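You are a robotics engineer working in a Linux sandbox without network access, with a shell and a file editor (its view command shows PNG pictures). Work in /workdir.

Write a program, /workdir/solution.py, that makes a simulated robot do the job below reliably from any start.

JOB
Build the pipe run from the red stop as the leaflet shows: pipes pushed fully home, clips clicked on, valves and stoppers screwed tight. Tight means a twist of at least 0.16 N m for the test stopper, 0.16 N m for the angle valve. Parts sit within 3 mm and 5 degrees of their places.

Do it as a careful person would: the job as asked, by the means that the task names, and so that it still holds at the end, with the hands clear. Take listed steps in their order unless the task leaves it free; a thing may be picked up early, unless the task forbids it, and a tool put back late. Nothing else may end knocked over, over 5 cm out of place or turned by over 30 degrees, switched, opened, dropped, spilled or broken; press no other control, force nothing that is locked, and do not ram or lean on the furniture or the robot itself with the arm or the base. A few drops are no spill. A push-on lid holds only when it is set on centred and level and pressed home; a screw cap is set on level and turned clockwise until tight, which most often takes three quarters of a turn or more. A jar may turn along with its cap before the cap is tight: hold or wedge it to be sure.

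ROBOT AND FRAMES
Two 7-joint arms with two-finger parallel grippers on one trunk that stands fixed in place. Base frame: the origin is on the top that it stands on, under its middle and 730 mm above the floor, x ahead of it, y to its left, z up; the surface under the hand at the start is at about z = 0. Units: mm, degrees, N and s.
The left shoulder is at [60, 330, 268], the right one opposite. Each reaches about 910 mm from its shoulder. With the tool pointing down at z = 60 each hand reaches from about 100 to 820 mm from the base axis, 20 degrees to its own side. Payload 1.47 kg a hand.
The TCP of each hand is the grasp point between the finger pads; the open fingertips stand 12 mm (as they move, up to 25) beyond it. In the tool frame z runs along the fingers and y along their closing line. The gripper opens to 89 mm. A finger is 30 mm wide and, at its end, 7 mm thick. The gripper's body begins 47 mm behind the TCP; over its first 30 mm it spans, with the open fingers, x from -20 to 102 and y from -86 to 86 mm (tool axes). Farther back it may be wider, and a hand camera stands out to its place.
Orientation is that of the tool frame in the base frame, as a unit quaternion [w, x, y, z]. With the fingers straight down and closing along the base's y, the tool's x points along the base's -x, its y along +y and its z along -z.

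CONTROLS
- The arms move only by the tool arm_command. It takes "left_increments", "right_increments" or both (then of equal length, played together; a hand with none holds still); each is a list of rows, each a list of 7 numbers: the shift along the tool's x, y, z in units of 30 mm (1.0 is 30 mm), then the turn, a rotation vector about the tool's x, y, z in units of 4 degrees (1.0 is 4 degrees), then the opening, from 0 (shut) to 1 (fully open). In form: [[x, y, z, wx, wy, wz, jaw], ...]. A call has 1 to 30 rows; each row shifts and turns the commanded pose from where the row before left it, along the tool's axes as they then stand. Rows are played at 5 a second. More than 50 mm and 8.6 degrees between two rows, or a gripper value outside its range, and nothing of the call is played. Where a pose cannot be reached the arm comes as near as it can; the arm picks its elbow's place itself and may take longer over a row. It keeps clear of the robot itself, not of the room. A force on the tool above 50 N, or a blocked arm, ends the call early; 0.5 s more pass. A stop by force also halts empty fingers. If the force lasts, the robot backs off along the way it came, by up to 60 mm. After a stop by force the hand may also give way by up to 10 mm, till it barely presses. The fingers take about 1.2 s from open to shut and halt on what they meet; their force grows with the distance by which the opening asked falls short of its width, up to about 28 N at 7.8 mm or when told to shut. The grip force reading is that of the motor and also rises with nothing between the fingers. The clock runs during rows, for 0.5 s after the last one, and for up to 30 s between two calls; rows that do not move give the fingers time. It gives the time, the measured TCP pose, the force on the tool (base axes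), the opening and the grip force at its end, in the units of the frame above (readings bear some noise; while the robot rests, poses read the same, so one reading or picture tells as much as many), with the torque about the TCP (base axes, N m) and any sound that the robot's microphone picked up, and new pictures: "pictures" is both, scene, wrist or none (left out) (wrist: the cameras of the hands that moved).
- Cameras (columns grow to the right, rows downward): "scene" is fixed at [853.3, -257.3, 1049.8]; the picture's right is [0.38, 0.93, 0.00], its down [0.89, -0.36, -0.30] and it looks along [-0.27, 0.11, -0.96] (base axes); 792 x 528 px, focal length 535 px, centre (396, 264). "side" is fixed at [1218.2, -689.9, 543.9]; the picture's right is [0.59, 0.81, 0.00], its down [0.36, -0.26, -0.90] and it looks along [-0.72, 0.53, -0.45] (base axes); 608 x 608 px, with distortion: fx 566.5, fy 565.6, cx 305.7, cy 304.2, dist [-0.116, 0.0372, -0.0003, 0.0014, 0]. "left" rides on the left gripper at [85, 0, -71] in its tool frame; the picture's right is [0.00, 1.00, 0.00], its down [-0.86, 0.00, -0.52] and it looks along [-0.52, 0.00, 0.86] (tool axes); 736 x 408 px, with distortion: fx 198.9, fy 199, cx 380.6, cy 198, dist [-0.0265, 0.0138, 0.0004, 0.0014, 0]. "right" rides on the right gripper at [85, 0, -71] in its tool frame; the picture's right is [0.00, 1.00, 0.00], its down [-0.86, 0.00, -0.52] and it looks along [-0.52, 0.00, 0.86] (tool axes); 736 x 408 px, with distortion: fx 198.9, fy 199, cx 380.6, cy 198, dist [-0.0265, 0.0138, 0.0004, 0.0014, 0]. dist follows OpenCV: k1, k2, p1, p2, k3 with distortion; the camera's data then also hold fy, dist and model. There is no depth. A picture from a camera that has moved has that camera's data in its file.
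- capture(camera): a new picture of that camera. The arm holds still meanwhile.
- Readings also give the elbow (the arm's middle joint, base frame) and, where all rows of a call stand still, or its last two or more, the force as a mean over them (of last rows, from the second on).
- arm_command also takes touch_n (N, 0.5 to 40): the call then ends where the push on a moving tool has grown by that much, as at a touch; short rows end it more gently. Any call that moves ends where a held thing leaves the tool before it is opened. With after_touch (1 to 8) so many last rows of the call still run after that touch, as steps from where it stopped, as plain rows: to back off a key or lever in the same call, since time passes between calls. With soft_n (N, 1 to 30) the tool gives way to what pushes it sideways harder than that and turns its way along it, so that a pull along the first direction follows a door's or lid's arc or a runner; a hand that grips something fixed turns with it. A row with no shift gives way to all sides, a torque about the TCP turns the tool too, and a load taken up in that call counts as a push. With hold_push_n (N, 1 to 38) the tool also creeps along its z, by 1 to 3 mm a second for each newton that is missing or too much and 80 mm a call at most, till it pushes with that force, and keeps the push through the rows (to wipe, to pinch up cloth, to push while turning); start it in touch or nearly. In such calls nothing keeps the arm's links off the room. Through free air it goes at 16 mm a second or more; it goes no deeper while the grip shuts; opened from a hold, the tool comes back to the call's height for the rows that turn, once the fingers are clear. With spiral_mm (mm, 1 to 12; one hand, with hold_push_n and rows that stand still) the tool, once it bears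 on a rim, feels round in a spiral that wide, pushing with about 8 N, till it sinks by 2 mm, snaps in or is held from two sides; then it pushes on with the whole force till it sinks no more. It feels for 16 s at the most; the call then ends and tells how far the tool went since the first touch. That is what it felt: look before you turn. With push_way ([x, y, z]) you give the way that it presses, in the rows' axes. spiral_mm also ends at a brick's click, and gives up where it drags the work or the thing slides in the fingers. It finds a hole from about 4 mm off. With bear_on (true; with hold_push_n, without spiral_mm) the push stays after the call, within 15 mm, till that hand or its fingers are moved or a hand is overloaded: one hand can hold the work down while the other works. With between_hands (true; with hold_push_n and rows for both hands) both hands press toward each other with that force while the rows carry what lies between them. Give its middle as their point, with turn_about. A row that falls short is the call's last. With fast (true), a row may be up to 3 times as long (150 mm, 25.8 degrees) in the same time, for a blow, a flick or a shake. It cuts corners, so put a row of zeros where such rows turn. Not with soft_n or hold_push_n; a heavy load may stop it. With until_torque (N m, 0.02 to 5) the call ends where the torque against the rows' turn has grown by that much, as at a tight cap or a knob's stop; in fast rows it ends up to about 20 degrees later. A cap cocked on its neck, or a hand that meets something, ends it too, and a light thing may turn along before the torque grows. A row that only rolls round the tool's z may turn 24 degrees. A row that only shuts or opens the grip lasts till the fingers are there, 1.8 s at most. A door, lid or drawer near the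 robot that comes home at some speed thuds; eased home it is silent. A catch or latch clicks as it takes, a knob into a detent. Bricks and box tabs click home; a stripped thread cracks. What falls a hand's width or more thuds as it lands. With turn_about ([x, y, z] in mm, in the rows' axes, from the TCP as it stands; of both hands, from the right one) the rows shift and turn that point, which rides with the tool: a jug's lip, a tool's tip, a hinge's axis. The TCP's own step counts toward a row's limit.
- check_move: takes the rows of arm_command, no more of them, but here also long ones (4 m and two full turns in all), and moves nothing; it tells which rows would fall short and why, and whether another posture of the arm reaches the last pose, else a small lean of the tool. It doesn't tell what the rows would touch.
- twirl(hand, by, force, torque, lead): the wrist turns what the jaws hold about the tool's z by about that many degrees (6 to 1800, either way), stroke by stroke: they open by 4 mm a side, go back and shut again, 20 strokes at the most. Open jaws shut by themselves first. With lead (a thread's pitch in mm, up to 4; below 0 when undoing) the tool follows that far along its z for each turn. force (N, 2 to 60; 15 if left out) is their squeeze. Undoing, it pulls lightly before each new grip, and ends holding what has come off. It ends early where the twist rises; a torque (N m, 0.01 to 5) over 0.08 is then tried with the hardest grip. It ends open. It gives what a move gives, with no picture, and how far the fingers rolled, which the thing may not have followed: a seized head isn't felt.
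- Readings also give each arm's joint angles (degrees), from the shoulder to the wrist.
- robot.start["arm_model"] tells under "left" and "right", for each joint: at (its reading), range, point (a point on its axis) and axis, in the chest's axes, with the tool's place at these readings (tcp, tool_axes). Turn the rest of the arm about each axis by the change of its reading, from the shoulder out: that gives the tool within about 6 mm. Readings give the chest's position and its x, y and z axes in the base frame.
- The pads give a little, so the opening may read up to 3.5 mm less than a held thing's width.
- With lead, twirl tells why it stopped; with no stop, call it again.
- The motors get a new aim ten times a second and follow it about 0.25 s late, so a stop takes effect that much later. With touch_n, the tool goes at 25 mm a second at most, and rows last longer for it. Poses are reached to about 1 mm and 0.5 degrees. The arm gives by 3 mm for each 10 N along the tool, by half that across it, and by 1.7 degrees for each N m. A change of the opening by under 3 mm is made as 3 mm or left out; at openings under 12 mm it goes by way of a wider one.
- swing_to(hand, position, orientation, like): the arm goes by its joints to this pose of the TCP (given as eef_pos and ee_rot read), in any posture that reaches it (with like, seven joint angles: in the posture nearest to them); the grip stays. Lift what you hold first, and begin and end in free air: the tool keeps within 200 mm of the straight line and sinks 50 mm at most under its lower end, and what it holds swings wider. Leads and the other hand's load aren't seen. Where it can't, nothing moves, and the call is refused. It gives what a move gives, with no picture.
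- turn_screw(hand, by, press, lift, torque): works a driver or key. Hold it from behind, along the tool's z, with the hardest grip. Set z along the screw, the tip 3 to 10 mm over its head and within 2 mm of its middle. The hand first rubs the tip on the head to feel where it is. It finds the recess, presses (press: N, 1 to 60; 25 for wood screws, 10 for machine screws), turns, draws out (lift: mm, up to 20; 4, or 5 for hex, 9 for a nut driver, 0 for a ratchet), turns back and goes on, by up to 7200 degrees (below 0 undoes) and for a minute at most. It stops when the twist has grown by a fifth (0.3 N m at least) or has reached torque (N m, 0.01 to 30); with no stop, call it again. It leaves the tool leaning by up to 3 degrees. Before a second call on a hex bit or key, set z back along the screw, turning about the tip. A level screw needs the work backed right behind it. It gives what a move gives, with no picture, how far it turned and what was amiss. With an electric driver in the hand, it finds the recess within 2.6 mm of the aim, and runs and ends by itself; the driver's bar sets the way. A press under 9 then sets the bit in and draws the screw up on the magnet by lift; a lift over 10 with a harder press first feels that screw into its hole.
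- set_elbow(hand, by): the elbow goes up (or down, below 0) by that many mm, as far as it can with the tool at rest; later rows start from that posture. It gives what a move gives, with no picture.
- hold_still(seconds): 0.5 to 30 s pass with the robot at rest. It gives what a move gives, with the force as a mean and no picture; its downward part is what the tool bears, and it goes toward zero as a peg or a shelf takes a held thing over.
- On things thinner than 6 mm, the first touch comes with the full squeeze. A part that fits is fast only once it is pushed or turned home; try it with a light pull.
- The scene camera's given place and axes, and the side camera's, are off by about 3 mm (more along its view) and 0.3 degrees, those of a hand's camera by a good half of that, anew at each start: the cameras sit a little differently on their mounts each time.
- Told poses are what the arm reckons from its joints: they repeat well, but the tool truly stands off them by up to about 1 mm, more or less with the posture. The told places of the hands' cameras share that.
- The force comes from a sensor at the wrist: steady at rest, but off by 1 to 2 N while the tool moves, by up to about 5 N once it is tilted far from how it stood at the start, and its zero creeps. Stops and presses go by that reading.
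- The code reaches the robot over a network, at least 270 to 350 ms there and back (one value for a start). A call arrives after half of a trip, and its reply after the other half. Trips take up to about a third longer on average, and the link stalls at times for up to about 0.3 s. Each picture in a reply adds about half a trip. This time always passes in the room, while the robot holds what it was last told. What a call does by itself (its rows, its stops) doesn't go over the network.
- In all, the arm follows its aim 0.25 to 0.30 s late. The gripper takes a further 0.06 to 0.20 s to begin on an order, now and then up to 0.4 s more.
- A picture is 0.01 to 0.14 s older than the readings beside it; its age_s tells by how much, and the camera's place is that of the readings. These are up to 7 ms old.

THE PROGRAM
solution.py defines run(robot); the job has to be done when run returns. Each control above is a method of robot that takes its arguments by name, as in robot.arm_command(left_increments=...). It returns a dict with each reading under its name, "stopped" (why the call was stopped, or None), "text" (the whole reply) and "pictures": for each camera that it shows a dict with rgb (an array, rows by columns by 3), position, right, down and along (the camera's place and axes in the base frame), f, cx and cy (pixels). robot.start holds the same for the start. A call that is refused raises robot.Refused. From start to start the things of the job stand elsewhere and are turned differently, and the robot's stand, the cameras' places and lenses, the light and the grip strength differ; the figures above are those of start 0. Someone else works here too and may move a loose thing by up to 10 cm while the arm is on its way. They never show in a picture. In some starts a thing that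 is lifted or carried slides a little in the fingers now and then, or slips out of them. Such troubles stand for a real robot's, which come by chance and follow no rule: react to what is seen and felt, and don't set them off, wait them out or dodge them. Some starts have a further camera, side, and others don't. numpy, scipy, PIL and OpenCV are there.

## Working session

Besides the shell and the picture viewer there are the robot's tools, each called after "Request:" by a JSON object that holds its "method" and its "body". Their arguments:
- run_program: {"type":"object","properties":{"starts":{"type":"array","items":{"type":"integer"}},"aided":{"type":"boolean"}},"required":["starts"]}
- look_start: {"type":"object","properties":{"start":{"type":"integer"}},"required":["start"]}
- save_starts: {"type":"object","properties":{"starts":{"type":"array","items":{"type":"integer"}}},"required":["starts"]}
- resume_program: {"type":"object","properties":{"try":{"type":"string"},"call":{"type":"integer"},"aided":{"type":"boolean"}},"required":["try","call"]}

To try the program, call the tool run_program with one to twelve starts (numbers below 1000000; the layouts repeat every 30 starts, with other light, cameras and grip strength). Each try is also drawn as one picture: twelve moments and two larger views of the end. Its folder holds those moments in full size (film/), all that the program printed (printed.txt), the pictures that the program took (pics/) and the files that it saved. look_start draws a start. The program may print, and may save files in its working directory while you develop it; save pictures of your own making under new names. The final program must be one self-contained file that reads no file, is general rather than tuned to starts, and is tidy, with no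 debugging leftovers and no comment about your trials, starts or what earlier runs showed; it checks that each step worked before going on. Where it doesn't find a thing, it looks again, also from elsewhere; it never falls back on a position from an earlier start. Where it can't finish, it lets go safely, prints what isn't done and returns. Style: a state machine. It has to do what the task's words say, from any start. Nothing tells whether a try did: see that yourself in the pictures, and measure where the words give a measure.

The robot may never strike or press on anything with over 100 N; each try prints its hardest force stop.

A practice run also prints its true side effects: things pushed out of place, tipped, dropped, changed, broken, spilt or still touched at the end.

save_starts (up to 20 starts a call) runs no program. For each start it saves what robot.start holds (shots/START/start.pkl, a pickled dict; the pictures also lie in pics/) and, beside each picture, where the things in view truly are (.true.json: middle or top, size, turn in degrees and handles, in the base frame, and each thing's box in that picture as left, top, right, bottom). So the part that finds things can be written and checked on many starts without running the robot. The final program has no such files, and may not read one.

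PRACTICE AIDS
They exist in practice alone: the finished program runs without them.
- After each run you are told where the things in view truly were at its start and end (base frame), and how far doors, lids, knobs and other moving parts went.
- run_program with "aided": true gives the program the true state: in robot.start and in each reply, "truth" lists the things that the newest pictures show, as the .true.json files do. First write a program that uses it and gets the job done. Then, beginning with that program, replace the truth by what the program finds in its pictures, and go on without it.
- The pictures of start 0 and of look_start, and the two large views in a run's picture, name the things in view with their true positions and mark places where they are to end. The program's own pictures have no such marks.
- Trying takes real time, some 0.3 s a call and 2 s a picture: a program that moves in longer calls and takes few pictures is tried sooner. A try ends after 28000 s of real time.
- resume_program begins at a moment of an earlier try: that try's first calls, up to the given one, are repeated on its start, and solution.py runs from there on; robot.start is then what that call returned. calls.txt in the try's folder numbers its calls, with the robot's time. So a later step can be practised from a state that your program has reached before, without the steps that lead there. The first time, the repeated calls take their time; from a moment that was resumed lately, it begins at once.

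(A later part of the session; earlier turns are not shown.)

```bash
cd /workdir; ls; ls runs | tail -20; wc -l src/*.py; cat mk; cat /tmp/x0.py; cat /tmp/x1.py
```

```text
__pycache__
dv.py
geo.py
layouts.pkl
leaflets.pkl
lib0.py
lib1.py
mdl.py
mk
models0.py
pics
pr
rl.py
runs
shots
solution.py
src
src_030
start0
truthlib.py
v
vlib.py
027_start2
027_start22
028_start13
028_start14
028_start24
028_start26
028_start29
028_start5
029_start10
030_start1
030_start10
030_start13
030_start22
030_start26
030_start3
031_start22
031_start26
032_start26
033_start26
034_start26
  293 src/a_base.py
   84 src/b_shapes.py
   42 src/c_models.py
  122 src/d_vision.py
   30 src/dev.py
   88 src/e_survey.py
  105 src/f_kinds.py
  129 src/g_world.py
  109 src/h_planner.py
   80 src/i_hand.py
  491 src/j_job.py
   24 src/t_clip.py
   32 src/t_collect.py
    8 src/t_valve.py
 1637 total
#!/bin/bash
cd /workdir; M="src/a_base.py src/b_shapes.py src/c_models.py src/d_vision.py src/e_survey.py src/f_kinds.py src/g_world.py src/h_planner.py src/i_hand.py src/j_job.py"
if [ "$1" = final ]; then cat $M | grep -v '#DEV' > solution.py; else cat $M src/dev.py $1 > solution.py; fi
python -c "import ast;ast.parse(open('solution.py').read())"; python -m pyflakes solution.py 2>/dev/null | head

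def hands(robot):
    rd = dict(robot.start); out = []
    class S:
        start = dict(robot.start, arm_model=robot.start.get('arm_model') or {n: dict(point=[[60, 330 * s, 0]]) for n, s in (('left', 1), ('right', -1))})
        def __getattr__(self, n): return getattr(robot, n)
    return [Arm(S(), n, rd) for n in ('left', 'right')]
def tell(robot, cam, *names, near=None):
    T = robot.capture(camera=cam)['truth']
    return [(t['name'][-5:], t['centre'], t['tilt']) for t in T if any(n in t['name'] for n in names) and 'clip' not in t['name'] and 'board' not in t['name'] and abs(t['centre'][0] - 465) < 10]

def hands(robot):
    rd = dict(robot.start); out = []
    class S:
        start = dict(robot.start, arm_model=robot.start.get('arm_model') or {n: dict(point=[[60, 330 * s, 0]]) for n, s in (('left', 1), ('right', -1))})
        def __getattr__(self, n): return getattr(robot, n)
    return [Arm(S(), n, rd) for n in ('left', 'right')]
def tell(robot, cam, *names, near=None):
    T = robot.capture(camera=cam)['truth']
    return [(t['name'][-5:], t['centre'], t['tilt']) for t in T if any(n in t['name'] for n in names) and 'clip' not in t['name'] and 'board' not in t['name'] and abs(t['centre'][0] - 465) < 10]

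def run(robot):
    l, r = hands(robot); l.unloaded = r.unloaded = np.zeros(3); l.opening = 0
    r.grip(0)
    want = l.pose()
    top = np.array([465, -109.5 + 2, 62.0]); best = None
    for flip in (0, 180):
        turn = spin(X, 45) @ spin(Z, 90 + flip) @ DOWN
        pts = apply(turn, hand_points(0, 0)); low = pts[pts[:, 2] < pts[:, 2].min() + 0.1].mean(0)
        tool = placed(turn, top - low); note(' ', flip, tool[:3, 2].round(2), tool[:3, 0].round(2), r.ease(tool[None]), r.posture(tool).round(), apply(tool, hand_points(0, 0))[:, 1].max())
        if tool[1, 0] < 0: best = tool
    note(' left', want[:3, 0], apply(want, hand_points(15, 0))[:, 1].min())
    r.swing(moved(best, (0, -30, 60))); r.move(moved(best, 20 * Z), rest=1); r.tare()
    note(' landed', r.lower(best, beyond=9), r.load())
    for k in range(9):
        f = r.load(); r.nudge(np.clip(0.25 * (f - 30 * Z), -2.5, 2.5), rest=1); note(' r', r.pose()[:3, 3], r.load())
    robot.capture(camera='scene')
    for k in range(45):
        f = l.load(); l.follow([moved(l.aim @ spin(0.5 * turn_of(inv(l.pose()) @ want)), np.array([0.25 * f[0], -1.5, 0.25 * (f[2] - 1)]))], rest=1)
        note(' ', k, l.aim[:3, 3].round(1), l.pose()[:3, 3], l.load(), l.read('moment'), r.load(), tell(robot, 'scene', 'elbow', 'copper') if k % 3 == 0 else '')
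        if l.load()[1] > 33: break
    l.relax(); note(' ', l.pose()[:3, 3], l.load())
    l.grip(25); l.nudge(40 * Z); r.nudge(40 * Z)
    print(tell(robot, 'scene', 'elbow', 'copper'))
```

```bash
cd /workdir; cat src/a_base.py
```

```text
from dataclasses import dataclass, replace
from enum import Enum
from functools import cache
from itertools import product

import cv2
import numpy as np
from scipy.spatial.transform import Rotation

# ----------------------------------------------------------------- geometry
# Poses are 4 x 4 matrices in the base frame; units are mm, degrees and N.

X, Y, Z = np.eye(3)


def unit(v):
    return v / (np.linalg.norm(v, axis=-1, keepdims=True) + 1e-12)


def dot(a, b):
    return np.sum(a * b, axis=-1)


def bearing(v):
    return np.degrees(np.arctan2(v[..., 1], v[..., 0]))


def angle_between(a, b):
    return np.degrees(np.arccos(np.clip(dot(unit(a), unit(b)), -1, 1)))


def angle_about(axis, a, b):
    """The turn about an axis that takes direction a to direction b, both square to it."""
    return np.degrees(np.arctan2(dot(np.cross(a, b), axis), dot(a, b)))


def between(a, b, radians):
    """Direction a, turned toward direction b, which is square to it."""
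    return np.cos(radians)[..., None] * a + np.sin(radians)[..., None] * b


def slope(v):
    return np.arctan2(v[0], v[2])


def shift(x=0.0, y=0.0, z=0.0):
    pose = np.eye(4)
    pose[:3, 3] = x, y, z
    return pose


def spin(axis, degrees=1.0):
    """The turn about an axis through the origin; the axis's length scales the angle."""
    pose = np.eye(4)
    pose[:3, :3] = Rotation.from_rotvec(np.radians(degrees) * np.asarray(axis, float)).as_matrix()
    return pose


def turn_of(pose):
    return np.degrees(Rotation.from_matrix(pose[:3, :3]).as_rotvec())


def tipped(a, b):
    """The smallest turn that takes direction a to direction b."""
    return spin(unit(np.cross(a, b) + 1e-9 * Y), angle_between(a, b))


def placed(pose, position):
    pose = pose.copy()
    pose[:3, 3] = position
    return pose


def moved(pose, offset):
    return placed(pose, pose[:3, 3] + offset)


def apply(pose, points):
    return points @ np.swapaxes(pose[..., :3, :3], -1, -2) + (pose[:3, 3] if pose.ndim == 2 else pose[..., None, :3, 3])


inv = np.linalg.inv
DOWN = np.diag([1.0, -1, -1, 1])    # fingers down, hand camera toward +x


def turns(axis, angles):
    poses = np.tile(np.eye(4), (len(angles), 1, 1))
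    poses[:, :3, :3] = Rotation.from_rotvec(np.outer(np.radians(angles), axis)).as_matrix()
    return poses


def every(firsts, seconds):
    """Each of the first poses followed by each of the second."""
    return (np.asarray(firsts)[:, None] @ np.asarray(seconds)).reshape(-1, 4, 4)


def grid(xs, ys, step, z=0.0):
    """Level points at most a step apart, x growing with the columns and y with the rows."""
    x, y = np.meshgrid(*(np.linspace(low, high, int(np.ceil((high - low) / step)) + 1) for low, high in (xs, ys)))
    return np.dstack([x, y, np.full(x.shape, z)])


def line(start, end, step):
    """Poses from start (left out) to end, at most step mm and 8 degrees apart."""
    way, turn = end[:3, 3] - start[:3, 3], turn_of(inv(start) @ end)
    count = int(max(np.linalg.norm(way) / step, np.linalg.norm(turn) / 8)) + 1
    return [moved(start @ spin(turn, k / count), way * k / count) for k in range(1, count + 1)]


# --------------------------------------------------------------------- arms

FULL_GAP = 88.9
LEAFLET_HALF = 212


class Setback(Exception):
    """Something did not go as planned; the step is looked at afresh."""


def fingertip(gap):
    """How far the fingertips stand beyond the TCP at an opening."""
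    return np.sqrt(55 ** 2 - (gap / 2 - 9) ** 2) - 29.6


class Arm:
    """One arm: its reach, its commanded pose and its moves. The left arm is the right one's mirror image."""

    TO_ELBOW, TO_WRIST, TO_TOOL = np.array([(52.5, 0, 293), (-77.5, 0, 342.5), (-76, 0, 247)])
    # Balls (x, y, z, radius) that hold the shoulder's housing and the upper arm, and the elbow and the forearm.
    UPPER_BALLS = np.array([(0, 75, 0, 64), (0, 72, 40, 64), (0, 68, 75, 64), (0, 62, 110, 64), (0, 30, 160, 58), (0, 0, 220, 58)])
    FORE_BALLS = np.array([(0, 15, 0, 70), (-40, 10, 70, 58), (-77, 0, 140, 55), (-77, 0, 210, 55), (-77, 0, 280, 60)])

    def __init__(self, robot, name, readings):
        self.robot, self.name, self.readings = robot, name, readings
        self.shoulder = np.add(robot.start["chest position"], robot.start["arm_model"][name]["point"][0])
        self.side = np.sign(self.shoulder[1])
        self.mirror = np.diag([1, -self.side, 1, 1])
        self.hurdle = None      # the pose of a level edge that the arm has to reach over, x along it
        self.aim = self.pose()
        self.opening = min(self.gap(), FULL_GAP)
        self.unloaded = self.read("contact_force")
        self.snaps = 0

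    def read(self, what):
        return np.array(self.readings[f"{self.name}_{what}"], float)

    def pose(self):
        pose = shift(*self.read("eef_pos"))
        pose[:3, :3] = Rotation.from_quat(np.roll(self.read("ee_rot"), -1)).as_matrix()
        return pose

    def gap(self):
        return float(self.read("finger_gap"))

    def load(self):
        """The force on the tool, counted from when it last rested in free air."""
        return self.read("contact_force") - self.unloaded

    def posture(self, poses):
        """The joint angles for these tool poses, with the elbow up and the shoulder's housing turned back."""
        camera, _, along, place = np.moveaxis((self.mirror @ shift(*-self.shoulder) @ poses)[..., :3, :], -1, 0)
        upper, fore = np.linalg.norm([self.TO_ELBOW, self.TO_WRIST], axis=1)
        forearm = unit(place * (1, 1, 0))
        for _ in range(8):
            out = unit(forearm - dot(forearm, along)[..., None] * along)
            wrist = place - self.TO_TOOL[2] * along + self.TO_TOOL[0] * out
            span, heading = np.linalg.norm(wrist, axis=-1), np.radians(bearing(wrist))
            lift = np.arccos(np.clip((upper ** 2 + span ** 2 - fore ** 2) / (2 * upper * span), -1, 1)) + slope(self.TO_ELBOW)
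            first = heading + np.clip(0.3 - heading, 0.3 * lift, 0.6 * lift ** 2)
            ahead = between(X, Y, first)
            forward, up = dot(wrist, ahead), wrist[..., 2]
            second = np.arctan2(forward, up) - np.arccos(np.clip(span * np.cos(lift) / np.hypot(forward, up), -1, 1))
            arm = between(Z, ahead, second)
            bent = unit(wrist - dot(wrist, arm)[..., None] * arm)
            fourth = np.arctan2(dot(wrist, bent) - self.TO_ELBOW[0], dot(wrist, arm) - self.TO_ELBOW[2]) - slope(self.TO_WRIST)
            forearm = between(arm, bent, fourth)
        return np.stack([np.degrees(first), np.degrees(second), angle_about(arm, np.cross(Z, ahead), np.cross(arm, bent)),
                         np.degrees(fourth), angle_about(forearm, np.cross(arm, bent), np.cross(forearm, along)),
                         angle_between(forearm, along), angle_about(along, out, camera)], axis=-1)

    def reach(self, postures):
        """The tool's poses at these joint angles, and how far the arm then stays from the hurdle."""
        frame, frames = np.eye(4), []
        offsets = 0 * X, 0 * X, 0 * X, self.TO_ELBOW, self.TO_WRIST, 0 * X, self.TO_TOOL
        for angles, axis, offset in zip(np.moveaxis(postures, -1, 0), (Z, Y, Z, Y, Z, Y, Z), offsets):
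            frame = frame @ shift(*offset) @ turns(axis, angles)
            frames.append(shift(*self.shoulder) @ self.mirror @ frame)
        tools, room = frames[6] @ spin(Z, 180) @ self.mirror, np.full(len(postures), np.inf)
        for frame, balls in ((frames[1], self.UPPER_BALLS), (frames[3], self.FORE_BALLS)) * (self.hurdle is not None):
            x, y, z = np.moveaxis(apply(inv(self.hurdle) @ frame, balls[:, :3]), -1, 0)
            distances = np.linalg.norm([np.maximum(np.abs(x) - LEAFLET_HALF, 0), y, np.maximum(z, 0)], axis=0)
            room = np.minimum(room, (distances - balls[:, 3]).min(1))
        return tools, room

    def ease(self, poses):
        """How far the poses keep from the limits of the joints and from the hurdle; below 0 is out of reach."""
        postures = self.posture(poses)
        _, _, _, elbow, twist, bend, roll = postures.T
        return np.min([(elbow - 52) * 1.3, 165 - elbow, (155 - np.abs(twist)) / 2, bend - 22, 140 - bend,
                       (150 - np.abs(roll)) / 2, self.reach(postures)[1]], axis=0)

    def call(self, control, **arguments):
        reply = getattr(self.robot, control)(**arguments)
        self.readings.update(reply)
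        self.snaps += any(said.startswith("heard") and "snap" in said for said in reply["text"].splitlines())
        trace(self, control, arguments, reply)  #DEV
        return reply

    def play(self, poses, rest=0, **options):
        """Runs through the poses, then rests for some rows. Returns why it was stopped, or None."""
        rows = []
        for pose in list(poses) + [poses[-1] if len(poses) else self.aim] * rest:
            step = inv(self.aim) @ pose
            rows.append(np.r_[step[:3, 3] / 30, turn_of(step) / 4, self.opening / FULL_GAP].round(6).tolist())
            self.aim = pose
        for first in range(0, len(rows), 30):
            reply = self.call("arm_command", **{f"{self.name}_increments": rows[first:first + 30]}, **options)
            if reply["stopped"]:
                self.aim = self.pose()
                return reply["stopped"]
        return None

    def follow(self, poses, rest=0):
        stopped = self.play(poses, rest)
        if stopped:
            raise Setback(stopped)

    def swing(self, pose):
        """Goes to a pose by the joints, in legs, so that the elbow keeps its place."""
        start, end = self.read("joint angles"), self.posture(pose)
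        postures = np.linspace(start, end, int(np.abs(end - start)[:6].max() / 40) + 2)[1:]
        for posture, tool in zip(postures, [*self.reach(postures)[0][:-1], pose]):
            reply = self.call("swing_to", hand=self.name, position=tool[:3, 3].tolist(), like=posture.tolist(),
                              orientation=np.roll(Rotation.from_matrix(tool[:3, :3]).as_quat(), 1).tolist())
            note('  like', posture.round(), (self.read('joint angles') - posture).round(1), (self.pose() - tool)[:3, 3].round(1), DEV['t'])  #DEV
            self.aim = self.pose() if reply["stopped"] else tool
            if reply["stopped"]:
                raise Setback(reply["stopped"])

    def move(self, pose, step=30, rest=0):
        self.follow(line(self.aim, pose, step), rest)

    def nudge(self, offset, step=30, rest=0):
        self.move(moved(self.aim, offset), step, rest)

    def grip(self, opening):
        self.opening = min(opening, FULL_GAP)
        self.follow([], rest=1)

    def tare(self):
        self.unloaded = self.read("contact_force")

    def settle(self, position):
        """Goes to a position close by and corrects what the joints' friction leaves."""
        for _ in range(4):
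            error = position - self.pose()[:3, 3]
            if np.abs(error[:2]).max() < 0.4:
                break
            self.nudge(0.9 * error, step=5, rest=1)

    def feel(self, offset, force, step):
        """Moves by the offset or until a touch. Tells whether there was one."""
        stopped = self.play(line(self.aim, moved(self.aim, offset), step), touch_n=force)
        if stopped and "force on the tool changed" not in stopped:
            raise Setback(stopped)
        return bool(stopped)

    def lower(self, pose, beyond=0.0, force=3.5):
        """Feels its way straight down to the pose or a little beyond. Returns how far above it the tool stops."""
        for _ in range(12):
            error = pose[:3, 3] - self.pose()[:3, 3]
            far = -error[2] > 12
            drop = min(-error[2] - 7, 35) if far else beyond - error[2]
            if drop < 0.6 or self.load()[2] > force or self.feel(np.r_[0.8 * error[:2], -drop], force, 3.5 if far else 1.3):
                break
        return self.pose()[2, 3] - pose[2, 3]

    def press(self, force):
        """Presses down in steps till the force is met or something snaps."""
        snaps = self.snaps
        for _ in range(20):
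            if self.load()[2] > force or self.snaps > snaps:
                break
            self.nudge(-1.5 * Z, rest=1)

    def relax(self, resting=1.0):
        """Gives way to the load on the tool, all but a light downward push."""
        for _ in range(8):
            load = self.load()
            load[2] = max(load[2] - resting, min(load[2], 0))
            if np.linalg.norm(load) < 1.3:
                break
            self.nudge(0.25 * load, step=3, rest=1)
```

```bash
cd /workdir; cat src/b_shapes.py src/c_models.py src/f_kinds.py src/g_world.py
```

```text
# ------------------------------------------------------------------- shapes

class Shape:
    """A body made of convex prisms, each an outline drawn out along the z of a pose."""

    def __init__(self, *prisms, creases=True):
        self.prisms = prisms
        edges, planes = zip(*(self.describe(prism) for prism in prisms))
        edges = list(map(np.concatenate, zip(*edges)))
        self.normals, self.offsets = map(np.concatenate, zip(*planes))
        self.first = np.cumsum([0] + [len(offsets) for _, offsets in planes[:-1]])
        bare = (self.outside(edges[0]) < 0.01).sum(1) == 1
        self.points, self.tangents, self.face, self.other_face, self.sharp, self.length = (e[bare] for e in edges)
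        self.sharp &= creases
        self.middle = (self.points.min(0) + self.points.max(0)) / 2

    @staticmethod
    def describe(prism):
        """Points along a prism's edges, with the faces that meet there, and its planes."""
        bottom, top = np.split(corners(prism), 2)
        count = len(top)
        up = np.tile(prism[3][:3, 2], (count, 1))
        sides = unit(np.cross(np.roll(bottom, -1, 0) - bottom, up))
        starts = np.vstack([bottom, top, bottom])
        ways = np.vstack([np.roll(bottom, -1, 0), np.roll(top, -1, 0), top]) - starts
        lengths = np.linalg.norm(ways, axis=1)
        pieces = np.int32(lengths / 2.03) + 1
        edge = np.repeat(np.arange(3 * count), pieces)
        share = np.concatenate([(np.arange(n) + 0.5) / n for n in pieces])
        edges = (starts[edge] + ways[edge] * share[:, None], unit(ways)[edge], np.tile(sides, (3, 1))[edge],
                 np.vstack([-up, up, np.roll(sides, 1, 0)])[edge], (edge < 2 * count) | (count < 9),
                 (lengths / pieces)[edge])
        normals = np.vstack([sides, -up[0], up[0]])
        return edges, (normals, dot(normals, np.vstack([bottom, bottom[0], top[0]])))

    def at(self, pose):
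        """The prisms, carried to a pose."""
        return [(outline, low, high, pose @ own) for outline, low, high, own in self.prisms]

    def outside(self, points):
        """About how far each point lies outside each prism."""
        return np.maximum.reduceat(points @ self.normals.T - self.offsets, self.first, axis=1)

    def exit(self, points, ways):
        """How far along each ray it last leaves the body; minus infinity where it misses."""
        slope = (ways @ self.normals.T).astype(np.float32) + np.float32(1e-7)
        reach = (self.offsets - 0.1 - points @ self.normals.T).astype(np.float32) / slope
        enters = np.maximum.reduceat(np.where(slope < 0, reach, -np.inf), self.first, axis=1)
        leaves = np.minimum.reduceat(np.where(slope > 0, reach, np.inf), self.first, axis=1)
        return np.where(leaves > enters, leaves, -np.inf).max(1)

    def edges(self, pose, eye):
        """The outline and creases that show from the eye: points, tangents and the lengths they stand for."""
        ways = apply(inv(pose), eye) - self.points
        front, other_front = dot(self.face, ways) > 0, dot(self.other_face, ways) > 0
        shown = np.flatnonzero((front ^ other_front) | (front & self.sharp))
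        shown = shown[self.exit(self.points[shown], unit(ways[shown])) < 0]
        return apply(pose, self.points[shown]), self.tangents[shown] @ pose[:3, :3].T, self.length[shown]


def corners(prism):
    outline, low, high, pose = prism
    return apply(pose, np.vstack([np.c_[outline, np.full(len(outline), z)] for z in (low, high)]))


def box(xs, ys, zs):
    (x0, x1), (y0, y1) = sorted(xs), sorted(ys)
    return np.array([(x0, y0), (x1, y0), (x1, y1), (x0, y1)], float), min(zs), max(zs), np.eye(4)


def rod(radius, low, high, pose=np.eye(4), sides=24):
    angles = np.arange(sides) * 2 * np.pi / sides
    return radius * np.c_[np.cos(angles), np.sin(angles)], low, high, pose


def bore(radius, mouth, pose=np.eye(4)):
    """The rim of a hole in a face."""
    return rod(radius, mouth - 1, mouth + 0.02, pose)


def both(half):
    return -half, half


# -------------------------------------------------------- the things of the job
# The bench's and the rail's frames lie on the table, x along the run, away from the red stop.
# A part's frame lies at its foot, z up as it is to be fitted; a pipe's lies in its middle.

BOARD_TOP, RAIL_FLOOR, PIPE_HEIGHT, BLOCK_TOP = 12, 16, 36, 25
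RING_TOP, THREAD = 46, 10        # the height of a fitting, and the length that screws into it
RAIL_ON_BENCH = shift(0, 70)
BLOCKS = [shift(x, -100) for x in (-300, -220, 220, 300)]
STATIONS = -190.3, -70.7, 48.9, 168.5    # where the fittings stand along the rail
SEATS = -130, -10, 110           # where the pipes' middles and the clips sit

BOARD = Shape(box(both(400), both(180), (0, BOARD_TOP)))
BLOCK = Shape(box(both(17), both(17), (BOARD_TOP, BLOCK_TOP)), bore(8.8, BLOCK_TOP))
CHOCKS = Shape(*[box((e * 188, e * 218), (70 + f * 28, 70 + f * 39.5), (BOARD_TOP, 18.5)) for e in both(1) for f in both(1)],
               *[box((e * 223.5, e * 235), (55, 85), (BOARD_TOP, 18.5)) for e in both(1)])
CRADLES = Shape(*[box((x + e - 4, x + e + 4), (-25 + f * 8, -25 + f * 12.4), (BOARD_TOP, 27.5))
                  for x in (-135, 0, 135) for e in both(34.4) for f in both(1)])
BENCH = Shape(*BOARD.prisms, *CHOCKS.prisms, *CRADLES.prisms, *[prism for at in BLOCKS for prism in BLOCK.at(at)])
RAIL = Shape(box((-222, -208.1), both(26.8), (BOARD_TOP, 34)),
             *[box((-221, 222.4), (f * 23.9, f * 25.8), (24, 24.4)) for f in both(1)],
             *[box((x + e * 9.2, x + e * 11.4), both(22), (RAIL_FLOOR, 22)) for x in SEATS for e in both(1)],
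             *[box((x - 3.9, x + 3.9), both(7.2), (RAIL_FLOOR, 28.7)) for x in SEATS], creases=False)
RAIL_BED = Shape(box(both(222), both(26.8), (BOARD_TOP, RAIL_FLOOR)))
LEAFLET = Shape((np.array([(-6.0, 0), (200, 0), (200, 275), (125, 275)]), -216, 216, spin(Y, 90) @ spin(Z, 90)))
LEAFLET_TOP = shift(0, 140, 265)


def fitting_shape(*ends):
    sockets = [shift(z=20) @ spin(Y, 90 * end) for end in ends]
    return Shape(rod(13.35, 32.5, 46), bore(10, 46), box(both(17.8), both(21.7), (0, 3.6)),
                 box(both(11.25), both(11.25), (2, 32.5)), *[bore(1.9, 3.6, shift(y=y)) for y in both(17)],
                 *[rod(11.25, 0, 29.9, socket) for socket in sockets])


TEE_SHAPE, ELBOW_SHAPE = fitting_shape(-1, 1), fitting_shape(1)
PIPE_SHAPE = Shape(rod(7.5, -47.5, 47.5, spin(Y, 90)))
CLIP_SHAPE = Shape(box(both(7.6), both(21.5), (28, 35.9)), *[box(both(7.6), (f * 8.5, f * 21.5), (0, 29)) for f in both(1)])
VALVE_SHAPE = Shape(rod(14.85, 46, 59), rod(11.8, 58, 61.9), bore(6, 61.9), rod(11.3, 17, 47), rod(14.5, 10.1, 18.2, sides=6),
                    rod(7.6, 0, 11), rod(4.8, 0, 22.1, shift(z=32) @ spin(Y, 90)))
STOPPER_SHAPE = Shape(rod(13.8, 14, 42.1), rod(11.4, 41, 43.9), rod(14.3, 10, 14.8), rod(7.5, 0, 11))


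# ------------------------------------------------------------------- grasps

@cache
def hand_points(width, leeway):
    """Points on the hand, in the tool frame, as it shuts on a width from a leeway on each side."""
    tip, inner, outer = fingertip(width), width / 2, width / 2 + leeway
    slices = [(tip, both(15), (inner, outer + 7), 5), (tip - 6, both(15), (inner, outer + 10), 7),
              (tip - 12, both(15), (inner, outer + 13), 10), (tip - 22, both(15), (inner, outer + 13), 10),
              (tip - 36, both(18), (inner, outer + 15), 12), (tip - 50, both(19), (inner, outer + 29), 13),
              (tip - 66, both(20), (inner, outer + 43), 14), (-45, both(22), (6, 44), 15), (-47, (64, 104), (7, 21), 14),
              (-81, (-60, 106), (8, 23), 17), (-85, both(38), (30, 56), 20), (-122, (-60, 60), (10, 48), 20),
              (-175, both(50), (12, 58), 25), (-235, both(62), (15, 62), 31), (-300, both(62), (15, 62), 31)]
    half = np.vstack([grid(xs, ys, step, z).reshape(-1, 3) for z, xs, ys, step in slices])
    return np.vstack([half, half * (1, -1, 1)])


def finger_prisms(gap):
    tip, inner = fingertip(gap), gap / 2
    return [box(both(half), (side * inner, side * (inner + thick)), (tip - back, tip - front))
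            for side in both(1) for half, thick, front, back in ((15, 8, 0, 36), (18, 30, 36, 66))]


# A grasp: the tool's pose in the part's frame, the width it shuts on, and how much less surely it holds than the best.
GRASP = np.dtype([("pose", float, (4, 4)), ("width", float), ("flaw", float)])


def grasps_on(width, frames, heights, patch, bulk=None, leans=(0, 15, 30, 45, 60, 70, 90, 120, 150, 180), flaw=0.0):
    """The grasps across a width along each frame's y whose pads lie well on the patch (x, z) and keep off the bulk."""
    tip, hand = fingertip(width), hand_points(width, 6)
    patch, hand = grid(*patch, 1).reshape(-1, 3)[:, [0, 2, 1]], hand[hand[:, 2] > -50]
    grasps, flips = [], turns(Z, (0, 180))
    for height, lean, aside, depth in product(heights, leans, (0, -7, 7), (13, 9, 5.5, 2, -1.5)):
        pose = shift(z=height) @ spin(Y, lean) @ DOWN @ shift(aside, 0, depth - tip)
        touched = apply(inv(pose), patch)
        touched = touched[(np.abs(touched[:, 0]) < 13) & (touched[:, 2] < tip - 2)]
        spread = np.linalg.norm(touched.std(0)) if len(touched) > 3 else 0
        if spread > 2:
            own_flaw = flaw + 6 / spread + abs(aside) / 14 + np.linalg.norm(touched.mean(0) - Z * (tip - 9)) / 12
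            grasps += [(turned @ flip, width, own_flaw) for turned in frames @ pose
                       if bulk is None or bulk.outside(apply(turned, hand)).min() > 1.2 for flip in flips]
    return np.array(grasps, GRASP)


def end_grasps(length, frames, flaw):
    """The grasps from foot to top."""
    return grasps_on(length, frames @ shift(z=length / 2) @ spin(Y, 90) @ spin(Z, 90), [0], (both(6), both(6)), None, [0], flaw)


@dataclass(eq=False)
class Kind:
    name: str
    material: str
    shape: Shape
    plain: float        # the share of its edges that shows in a good fit
    downs: tuple        # the directions in its frame that may point down when it rests; the first is how it is fitted
    twins: tuple        # the turns about its z after which it fits as before
    grasps: np.ndarray
    screws: bool = False
    axle: np.ndarray = None     # the axis about which it is round

    def squared(self, pose):
        """A measured pose without what means nothing: the roll of a round part, and the last degrees of a tilt."""
        if self.axle is not None:
            rolls = pose @ turns(self.axle, range(0, 360, 2))
            pose = rolls[np.argmin(rolls[:, 2, :3] @ self.downs[-1])]
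        for down in self.downs:
            if np.abs(down).max() == 1 and angle_between(pose[:3, :3] @ down, -Z) < 3:
                middle = shift(*apply(pose, self.shape.middle))
                return middle @ tipped(pose[:3, :3] @ down, -Z) @ inv(middle) @ pose
        return pose

    def rests(self):
        """The poses in which it rests on a level top at the origin."""
        rests = [tipped(down, -Z) for down in self.downs]
        return np.array([shift(*-apply(rest, self.shape.middle)[:2], -apply(rest, self.shape.points)[:, 2].min()) @ rest
                         for rest in rests])


def lying(rolls, pitch):
    return [apply(spin(Z, roll) @ spin(Y, pitch), X) for roll in rolls]


NOZZLE_SWEEP = Shape(rod(23, 27, 37))
ROUND, LENGTHWISE, CROSSWISE = turns(Z, range(0, 360, 15)), turns(Z, (0, 180)), turns(Z, (90, 270))
RING = (0, 0), (33, 46)
ELBOW = Kind("elbow", "brass", ELBOW_SHAPE, 0.5, (-Z, *lying((90, 270), -12), *lying([180], -7), X, Z), (0,),
             np.r_[grasps_on(26.7, ROUND, [40], RING, Shape(*ELBOW_SHAPE.prisms[2:])), end_grasps(46, ROUND, 3),
                   grasps_on(43.4, LENGTHWISE, [2], (both(17), (0, 3)), flaw=4)])
TEE = Kind("tee", "brass", TEE_SHAPE, 0.5, (-Z, *lying((90, 270), -12), X, Z), (0, 180),
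           np.r_[grasps_on(26.7, ROUND, [40], RING, Shape(*TEE_SHAPE.prisms[2:])), end_grasps(46, ROUND, 3),
                 grasps_on(59.8, CROSSWISE, [20], (both(9), (11, 29)), flaw=4)])
PIPE = Kind("pipe", "copper", PIPE_SHAPE, 0.5, (-Z,), (0, 180),
            grasps_on(15, LENGTHWISE, [0], (both(47), (0, 0)), leans=(0, 15)), axle=X)
CLIP = Kind("clip", "white", CLIP_SHAPE, 0.7, (-Z, X, -X, Y, Z), (0, 180),
            np.r_[grasps_on(43, LENGTHWISE, (14, 28), (both(7), (0, 36))), end_grasps(36, LENGTHWISE, 2),
                  grasps_on(15.5, CROSSWISE, [30], (both(21), (28, 36)))])
VALVE = Kind("valve", "chrome", VALVE_SHAPE, 0.33, (-Z, *lying((180, 124, 236, 67, 293), 3)), range(0, 360, 30),
             np.r_[grasps_on(29.7, ROUND, [53], ((0, 0), (46, 59)), NOZZLE_SWEEP), end_grasps(62, ROUND, 2),
                   grasps_on(27, ROUND, [14], ((0, 0), (10, 18)), NOZZLE_SWEEP, [90], 3)], screws=True)
STOPPER = Kind("stopper", "blue", STOPPER_SHAPE, 0.5, (-Z, Z, *lying([0], -1)), range(0, 360, 30),
               np.r_[grasps_on(27.8, ROUND, (14, 24, 35), ((0, 0), (12, 42))), end_grasps(44, ROUND, 2)],
               screws=True, axle=Z)
KINDS = ELBOW, TEE, PIPE, CLIP, VALVE, STOPPER


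# -------------------------------------------------------------------- world

class Terrain:
    """The height of what stands on the table, seen from above, as it is and widened by some margins."""

    CORNER, SIZE, MARGINS = np.array([100, -800]), (800, 1600), (2, 4, 8)

    def __init__(self, prisms):
        heights = np.zeros(self.SIZE, np.float32)
        for prism in prisms:
            low, high = self.cells(corners(prism).min(0) - 1), self.cells(corners(prism).max(0) + 2)
            window = heights[low[0]:high[0], low[1]:high[1]]
            cells = np.argwhere(window > -1) + low + self.CORNER
            tops = Shape(prism).exit(np.c_[cells, np.zeros(len(cells))], Z[None]) if len(cells) else window
            np.maximum(window, tops.reshape(window.shape), out=window)
        self.heights = {0: heights, **{margin: grown(heights, margin) for margin in self.MARGINS}}

    def cells(self, points):
        return tuple(np.clip(np.int32(points[..., k] - self.CORNER[k] + 0.5), 0, self.SIZE[k] - 1) for k in (0, 1))

    def above(self, points, margin=0):
        """How far the lowest of the points stays above the terrain."""
        return np.min(points[..., 2] - self.heights[margin][self.cells(points)], axis=-1)

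    def room(self, points):
        """How many of the margins the points keep."""
        return sum(self.above(points, margin) > 1 for margin in self.MARGINS)


def spread(count):
    """Directions spread evenly over the sphere."""
    height, angle = 1 - (2 * np.arange(count) + 1) / count, 2.4 * np.arange(count)
    return np.c_[np.sqrt(1 - height ** 2) * np.cos(angle), np.sqrt(1 - height ** 2) * np.sin(angle), height]


@dataclass(eq=False)
class Part:
    """A part, known at first by its material and place alone, and by its kind and pose after a close look."""
    material: str
    place: np.ndarray
    doubt: int = 0          # 1 for a faint spot, 2 where a close look found nothing
    kind: Kind = None
    pose: np.ndarray = None
    fresh: bool = False     # whether the pose was seen since the last upset
    fitted: bool = False

    def put(self, pose):
        self.pose, self.place = pose, apply(pose, self.kind.shape.middle)

    def distance(self, place):
        return np.linalg.norm((self.place - place)[:2])

    def prisms(self):
        if self.kind:
            return self.kind.shape.at(self.pose)
        return [rod(32, 0, 58 if self.material == "brass" else 44, shift(*self.place[:2]), 12)]


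class World:
    """What is known of the bench, the rail and the parts."""

    def __init__(self):
        self.bench = self.rail = self.leaflet = None
        self.parts = []

    def loose(self):
        return [part for part in self.parts if not part.fitted and not part.doubt]

    def terrain(self, without=None):
        prisms = BENCH.at(self.bench) + RAIL.at(self.rail) + RAIL_BED.at(self.rail)
        prisms += [] if self.leaflet is None else LEAFLET.at(self.bench @ self.leaflet)
        return Terrain(prisms + [prism for part in self.parts if part is not without and not part.doubt
                                 for prism in part.prisms()])

    def spots(self, picture, seen):
        """Where each material shows in a picture that shows the bench at the pose seen."""
        known = [*BENCH.prisms[1:], *RAIL.at(RAIL_ON_BENCH), *([] if self.leaflet is None else LEAFLET.at(self.leaflet))]
        known += [prism for part in self.parts if part.fitted for prism in part.kind.shape.at(inv(self.bench) @ part.pose)]
        return {material: [apply(self.bench, place) for place in places]
                for material, places in find_spots(picture, seen, known).items()}

    def add_spots(self, spots, wanted):
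        """Takes in the spots that are new; of each material, as many as are wanted count as likely."""
        for material, places in spots.items():
            same = [part for part in self.parts if part.material == material and not part.fitted]
            places = [place for place in places if all(part.distance(place) > 10 for part in same if part.doubt == 2)]
            self.parts += [Part(material, place, int(rank >= wanted.count(material))) for rank, place in enumerate(places[:8])
                           if all(part.distance(place) > 25 for part in same if part.doubt < 2)]

    def align(self, pictures, place, spans=(0,)):
        """Corrects the bench and the rail from pictures taken near a place, trying starts as far off as the spans."""
        about, on_bench = placed(self.bench, place), inv(self.bench) @ self.rail
        starts = [self.bench @ shift(x, y) for x, y in product(spans, spans)]
        self.bench = locate(BENCH, starts, pictures, (2, 2, 0.4 * len(spans), 0.03, 0.03, 0.15), about)
        self.rail = self.bench @ on_bench
        if np.all(np.abs(apply(inv(self.rail), place)[:2]) < (240, 60)):
            starts = [self.rail @ shift(x) for x in (0, -1.5, 1.5, -3, 3)]
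            self.rail = locate(RAIL, starts, pictures, (1, 1, 0.2, 0.02, 0.02, 0.1), about)

    def recognise(self, part, pictures, thorough=True):
        """Finds the kind and pose of a part in close pictures. Tells whether they show it."""
        ground, finds = Terrain(BOARD.at(self.bench)), []

        def weigh(kind, pose):
            pose = refine(kind.shape, pose, pictures)
            share, evidence = support(kind.shape, pose, pictures)
            sunk = max(0, -ground.above(apply(pose, kind.shape.points)) - 2.5)
            finds.append((evidence - 25 * sunk, share / kind.plain, kind, pose))

        if part.kind:
            weigh(part.kind, part.pose)
        for tumbled in (False, True)[:1 + thorough]:
            for kind in (kind for kind in KINDS if kind.material == part.material):
                rests = [tipped(down, -Z) for down in (spread(70) if tumbled else kind.downs)]
                rotations = every(turns(Z, range(0, 360, 20 if tumbled else 15)), rests)
                for pose in search(kind.shape, rotations, part.place, pictures, *((24, 4) if tumbled else (6, 2))):
                    weigh(kind, refine(kind.shape, pose, pictures, reaches=(7, 5, 4)) if tumbled else pose)
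            evidence, plain, kind, pose = max(finds, key=lambda find: find[0])
            if plain > 0.87:
                break
        note('  recognise', part.material, kind.name, 'plain %.2f ev %.0f' % (plain, evidence), 'tumbled' * tumbled, versus(kind, pose))  #DEV
        if plain < (0.65 if thorough else 0.8) or evidence < 40:
            return False
        part.kind, part.doubt, part.fresh = kind, 0, True
        part.put(kind.squared(pose))
        self.parts = [other for other in self.parts if other is part or other.fitted or other.distance(part.place) > 15]
        return True
```

```bash
cd /workdir; cat src/h_planner.py src/i_hand.py src/dev.py
```

```text
# ----------------------------------------------------------------- planning

def strain(terrain, arm, tools, widths):
    """How awkward it is to hold the tool so, infinite where it can't be done, and the leeway for the fingers."""
    costs, leeways = np.full(len(tools), np.inf), np.full(len(tools), 3.0)
    lean, ease = angle_between(tools[:, :3, 2], -Z), np.zeros(len(tools))
    upright = (lean < 73) & (np.abs(tools[:, 2, 1]) < 0.18)
    ease[upright] = arm.ease(tools[upright])
    for width, (leeway, extra) in product(np.unique(widths), ((6, 0), (3, 2))):
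        left = np.flatnonzero((widths == width) & (ease > 0) & np.isinf(costs))
        for some in np.array_split(left, len(left) // 300 + 1):
            room = terrain.room(apply(tools[some], hand_points(width, leeway)))
            costs[some], leeways[some] = extra + np.array([np.inf, 2, 0.7, 0])[np.int32(room)], leeway
    return costs + 3 * np.exp(-np.maximum(ease, 0) / 8) + (lean / 55) ** 2 + 5 * np.abs(tools[:, 2, 1]), leeways


@dataclass
class Hop:
    """One carry: an arm takes the part with a grasp and sets it down, at its goal or to take it afresh."""
    cost: float
    arm: Arm
    grasp: np.void
    target: np.ndarray
    final: bool


class Planner:
    """Finds the carries that bring a part from how it lies to its goal."""

    HOP_COST = 5

    def __init__(self, arms, terrain, bench, kind, goal, entry, luck):
        self.arms, self.terrain, self.kind, self.goal, self.entry, self.luck = arms, terrain, kind, goal, entry, luck
        spots = [bench @ shift(*spot) for spot in grid(both(350), (-130, 140), 45, BOARD_TOP).reshape(-1, 3)]
        yaws, outline = turns(Z, range(0, 360, 20)), kind.shape.points[::5]
        stages = [every(every(spots, yaws), [rest]) for rest in kind.rests()]
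        self.stages = [poses[terrain.above(apply(poses, outline), 8) > -1] for poses in stages]
        if kind.screws:
            holes = every(bench @ BLOCKS @ shift(z=BLOCK_TOP - THREAD), yaws)
            self.stages[0] = holes[terrain.above(apply(holes, outline[outline[:, 2] > THREAD]), 4) > -1]

    def best(self, arm, grasps, costs, targets, offsets=((0, 0, 0),)):
        """For each target, the cheapest of the grasps with which the arm can put the part there."""
        tools, widths = every(targets, grasps["pose"]), np.tile(grasps["width"], len(targets))
        worst = np.max([strain(self.terrain, arm, shift(*offset) @ tools, widths)[0] for offset in offsets], axis=0)
        totals = worst.reshape(len(targets), -1) + costs + self.luck(len(costs)) + self.luck((len(targets), 1))
        return [(total.min(), grasps[total.argmin()], target) for total, target in zip(totals, targets)
                if np.isfinite(total.min())]

    def holds(self, pose):
        """For each arm, the grasps by which it can take the part as it lies, with their costs."""
        grasps = self.kind.grasps
        for arm in self.arms:
            costs = strain(self.terrain, arm, pose @ grasps["pose"], grasps["width"])[0] + grasps["flaw"]
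            yield arm, grasps[np.isfinite(costs)], costs[np.isfinite(costs)]

    def finishes(self, arm, grasps, costs):
        if self.kind.screws:
            axial = (angle_between(grasps["pose"][:, :3, 2], -Z) < 3) & (np.hypot(*grasps["pose"][:, :2, 3].T) < 2)
            grasps, costs = grasps[axial], costs[axial]
        few = np.argsort(costs)[:300]
        goals = self.goal @ turns(Z, self.kind.twins)
        return [Hop(cost, arm, grasp, target, True) for cost, grasp, target
                in (self.best(arm, grasps[few], costs[few], goals, (0 * X, self.entry)) if len(few) else [])]

    def stopovers(self, arm, grasps, costs, pose, stages):
        if not len(stages):
            return []
        tools = stages[0] @ grasps["pose"]
        usable = np.flatnonzero((tools[:, 2, 2] < -0.3) & (np.abs(tools[:, 2, 1]) < 0.18))
        usable = usable[apply(tools[usable], hand_points(30, 3)[::3])[..., 2].min(1) > BOARD_TOP]
        few = usable[np.argsort(costs[usable] + 3 * tools[usable, 2, 2])[:max(10, 4000 // len(stages))]]
        return [Hop(cost + (np.linalg.norm((target - pose)[:2, 3]) + 1.5 * np.linalg.norm((target - self.goal)[:2, 3])) / 250,
                    arm, grasp, target, False)
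                for cost, grasp, target in (self.best(arm, grasps[few], costs[few], stages) if len(few) else [])]

    def route(self, holds, pose, stops):
        """The first carry of the cheapest way with so many stops, bearing the cost of all; None if there is none."""
        if stops == 0:
            hops = [hop for hold in holds for hop in self.finishes(*hold)]
        else:
            tries = [hop for hold, stages in product(holds, self.stages[:1] if stops == 1 else self.stages[1:])
                     for hop in self.stopovers(*hold, pose, stages)]
            tries.sort(key=lambda hop: hop.cost)
            hops = []
            for hop in tries[:4] + tries[4::len(tries) // 16 + 1]:
                onward = self.route(list(self.holds(hop.target)), hop.target, stops - 1)
                if onward:
                    hops.append(replace(hop, cost=hop.cost + self.HOP_COST + onward.cost))
                if len(hops) == 4:
                    break
        return min(hops, key=lambda hop: hop.cost, default=None)

    def aside(self, pose, away):
        """The easiest carry to any free place that is well away from a point."""
        far = [poses[np.linalg.norm((poses[:, :3, 3] - away)[:, :2], axis=1) > 110] for poses in self.stages]
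        hops = [hop for hold, stages in product(self.holds(pose), far) for hop in self.stopovers(*hold, pose, stages)]
        return min(hops, key=lambda hop: hop.cost, default=None)

    def plan(self, pose):
        """The next carry for a part that lies at a pose."""
        holds, hops = list(self.holds(pose)), []
        for stops in range(3):
            hops += filter(None, [self.route(holds, pose, stops)])
            if hops and min(hop.cost for hop in hops) < 9 * (stops + 1) + 3:
                break
        return min(hops, key=lambda hop: hop.cost, default=None)


# -------------------------------------------------------------------- hands

FINGER_EDGES = Shape(*[box(xs, (side * 45.12, side * 45.13), zs)
                       for side in both(1) for xs, zs in (((-15.58, -15.57), (-22, 8)), ((-12, 11), (11.04, 11.05)))])
TALLEST_LOOSE = BOARD_TOP + RING_TOP


def clearance(terrain, tools, points):
    """How far points that ride on the tool stay above the terrain, and above anything that may have been put there."""
    points = apply(tools, points).reshape(-1, 3)
    return min(terrain.above(points, 8), points[:, 2].min() - TALLEST_LOOSE)


class Hand(Arm):
    """An arm with its camera. How the open fingers show in it tells where the camera truly sits."""

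    CAMERA, ALONG = np.array([84.88, 0.06, -70.59]), unit(np.array([-0.5173, 0, 0.8558]))

    def __init__(self, robot, name, readings):
        super().__init__(robot, name, readings)
        self.parked = False
        self.cameras = []
        self.calibrate(robot.start["pictures"][name])

    def picture(self, data, tool, camera):
        right, down, along = np.array([Y, np.cross(self.ALONG, Y), self.ALONG]) @ tool[:3, :3].T
        return Picture(dict(data, position=apply(tool, camera), right=right, down=down, along=along))

    def calibrate(self, data):
        picture = self.picture(data, np.eye(4), self.CAMERA)
        fingers = refine(FINGER_EDGES, np.eye(4), [picture], (3, 3, 3, 0, 0, 0), np.eye(4), (5, 4, 3, 2, 1.4, 1, 1))
        self.cameras.append(self.CAMERA - fingers[:3, 3])

    def look(self):
        data = self.robot.capture(camera=self.name)["pictures"][self.name]
        if self.gap() > FULL_GAP - 0.5:
            self.calibrate(data)
        picture = self.picture(data, self.pose(), np.median(self.cameras, axis=0))
        picture.cover(Shape(*finger_prisms(self.gap())).at(self.pose()))
        keep(self, data, picture)  #DEV
        return picture

    def outline(self, opening=None):
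        """Points on the hand as it is, or as it opens further."""
        width = round(self.gap())
        return hand_points(width, max(0, (opening or 0) - width) / 2)

    def travel(self, terrain, pose, load=np.zeros((0, 3))):
        """Goes to a pose, rising on the way as far as it takes to keep the hand and its load clear of the terrain."""
        self.aim, self.parked = self.pose(), False
        points, height = np.vstack([self.outline(), load]), min(self.aim[2, 3], pose[2, 3])
        for _ in range(25):
            over = np.array([moved(end, Z * max(0, height - end[2, 3])) for end in (self.aim, pose)])
            tools, room = self.reach(np.linspace(*self.posture(over), 60))
            missing = max(10 - clearance(terrain, tools, points), min(0, *room[[0, -1]]) - room.min())
            if missing < 1:
                break
            height += max(missing, 5)
        if height > self.aim[2, 3] + 1:
            self.move(over[0], 25)
        self.swing(over[1])
        self.move(pose, 25, rest=1)
        error = inv(self.pose()) @ pose
        if np.linalg.norm(error[:3, 3]) > 5 or np.linalg.norm(turn_of(error)) > 2.5:
            raise Setback("the hand fell short of a pose")
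        self.tare()

    def withdraw(self, terrain):
        """Rises straight up and opens wide."""
        rise = 12 - clearance(terrain, self.pose(), self.outline(FULL_GAP))
        self.nudge(Z * (max(rise, 0) + max(self.load()[2], 0) / 3), step=15)
        self.grip(FULL_GAP)

    def park(self, terrain):
        """Goes out of the other hand's way and the scene camera's view."""
        if not self.parked:
            self.travel(terrain, placed(spin(Z, 40 * self.side) @ DOWN, (330, 540 * self.side, 330)))
            self.parked = True


import pickle, time, builtins
np.set_printoptions(suppress=True, linewidth=250)
DEV = dict(truth=[], t=0, n=0, pics=[], t0=time.time())
def note(*a):
    with open('log.txt', 'a') as f: builtins.print(*a, *(['@%.0f/%.0f' % (DEV['t'], time.time() - DEV['t0'])] if a[0][0] != ' ' else []), file=f)
def extras(reply):
    return ' | '.join(l for l in reply['text'].split('\n') if not l.startswith(('left_', 'right_', 'chest', 'time_s', 'left joints', 'right joints', 'truth', 'hardest press', 'stops so far')))[:300]
def trace(arm, control, arguments, reply):
    DEV['t'] = reply['time_s']; x = extras(reply)
    with open('trace.txt', 'a') as f:
        builtins.print('%.1f' % reply['time_s'], arm.name[0], control[:5], len(arguments.get(arm.name + '_increments', [])), {k: v for k, v in arguments.items() if k in ('touch_n', 'hold_push_n')} or '', arm.pose()[:3, 3], 'F', arm.load().round(1), 'M', arm.read('moment'), 'gap', arm.gap(), 'J', arm.read('joint angles').round().astype(int), x[:120], file=f)
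    if x and 'changed by as much' not in x and control != 'twirl' and 'spiral_mm' not in arguments: note('  !', arm.name, x, '@%.0f' % DEV['t'])
def keep(hand, data, picture):
    DEV['n'] += 1
    with open('views.pkl', 'ab') as f:
        pickle.dump(dict(n=DEV['n'], t=DEV['t'], hand=hand.name, pose=hand.pose(), gap=hand.gap(), truth=DEV['truth'], cam={**{k: v for k, v in data.items() if k != 'rgb'}, 'position': picture.eye, 'right': picture.axes[0], 'down': picture.axes[1], 'along': picture.axes[2]}), f)
def versus(kind, pose):
    c = apply(pose, kind.shape.middle); T = [t for t in DEV['truth'] if kind.name in t['name'] and 'board' not in t['name'] and 'leaflet' not in t['name'] and (kind is not PIPE or 'copper' in t['name'])]
    if not T: return '#%d at %s tilt %.0f' % (DEV['n'], c.round(), angle_between(pose[:3, 2], Z))
    t = min(T, key=lambda t: np.linalg.norm(c - t['centre']))
    return '#%d at %s err %s tilt %.0f/%.0f' % (DEV['n'], c.round(), (c - t['centre']).round(1), angle_between(pose[:3, 2], Z), t['tilt'])
class Spy:
    def __init__(self, robot): self.robot = robot
    def __getattr__(self, name): return getattr(self.robot, name)
    def capture(self, camera):
        reply = self.robot.capture(camera=camera); DEV['truth'] = reply.get('truth', []); return reply
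def run(robot):
    Job(Spy(robot)).run()
```

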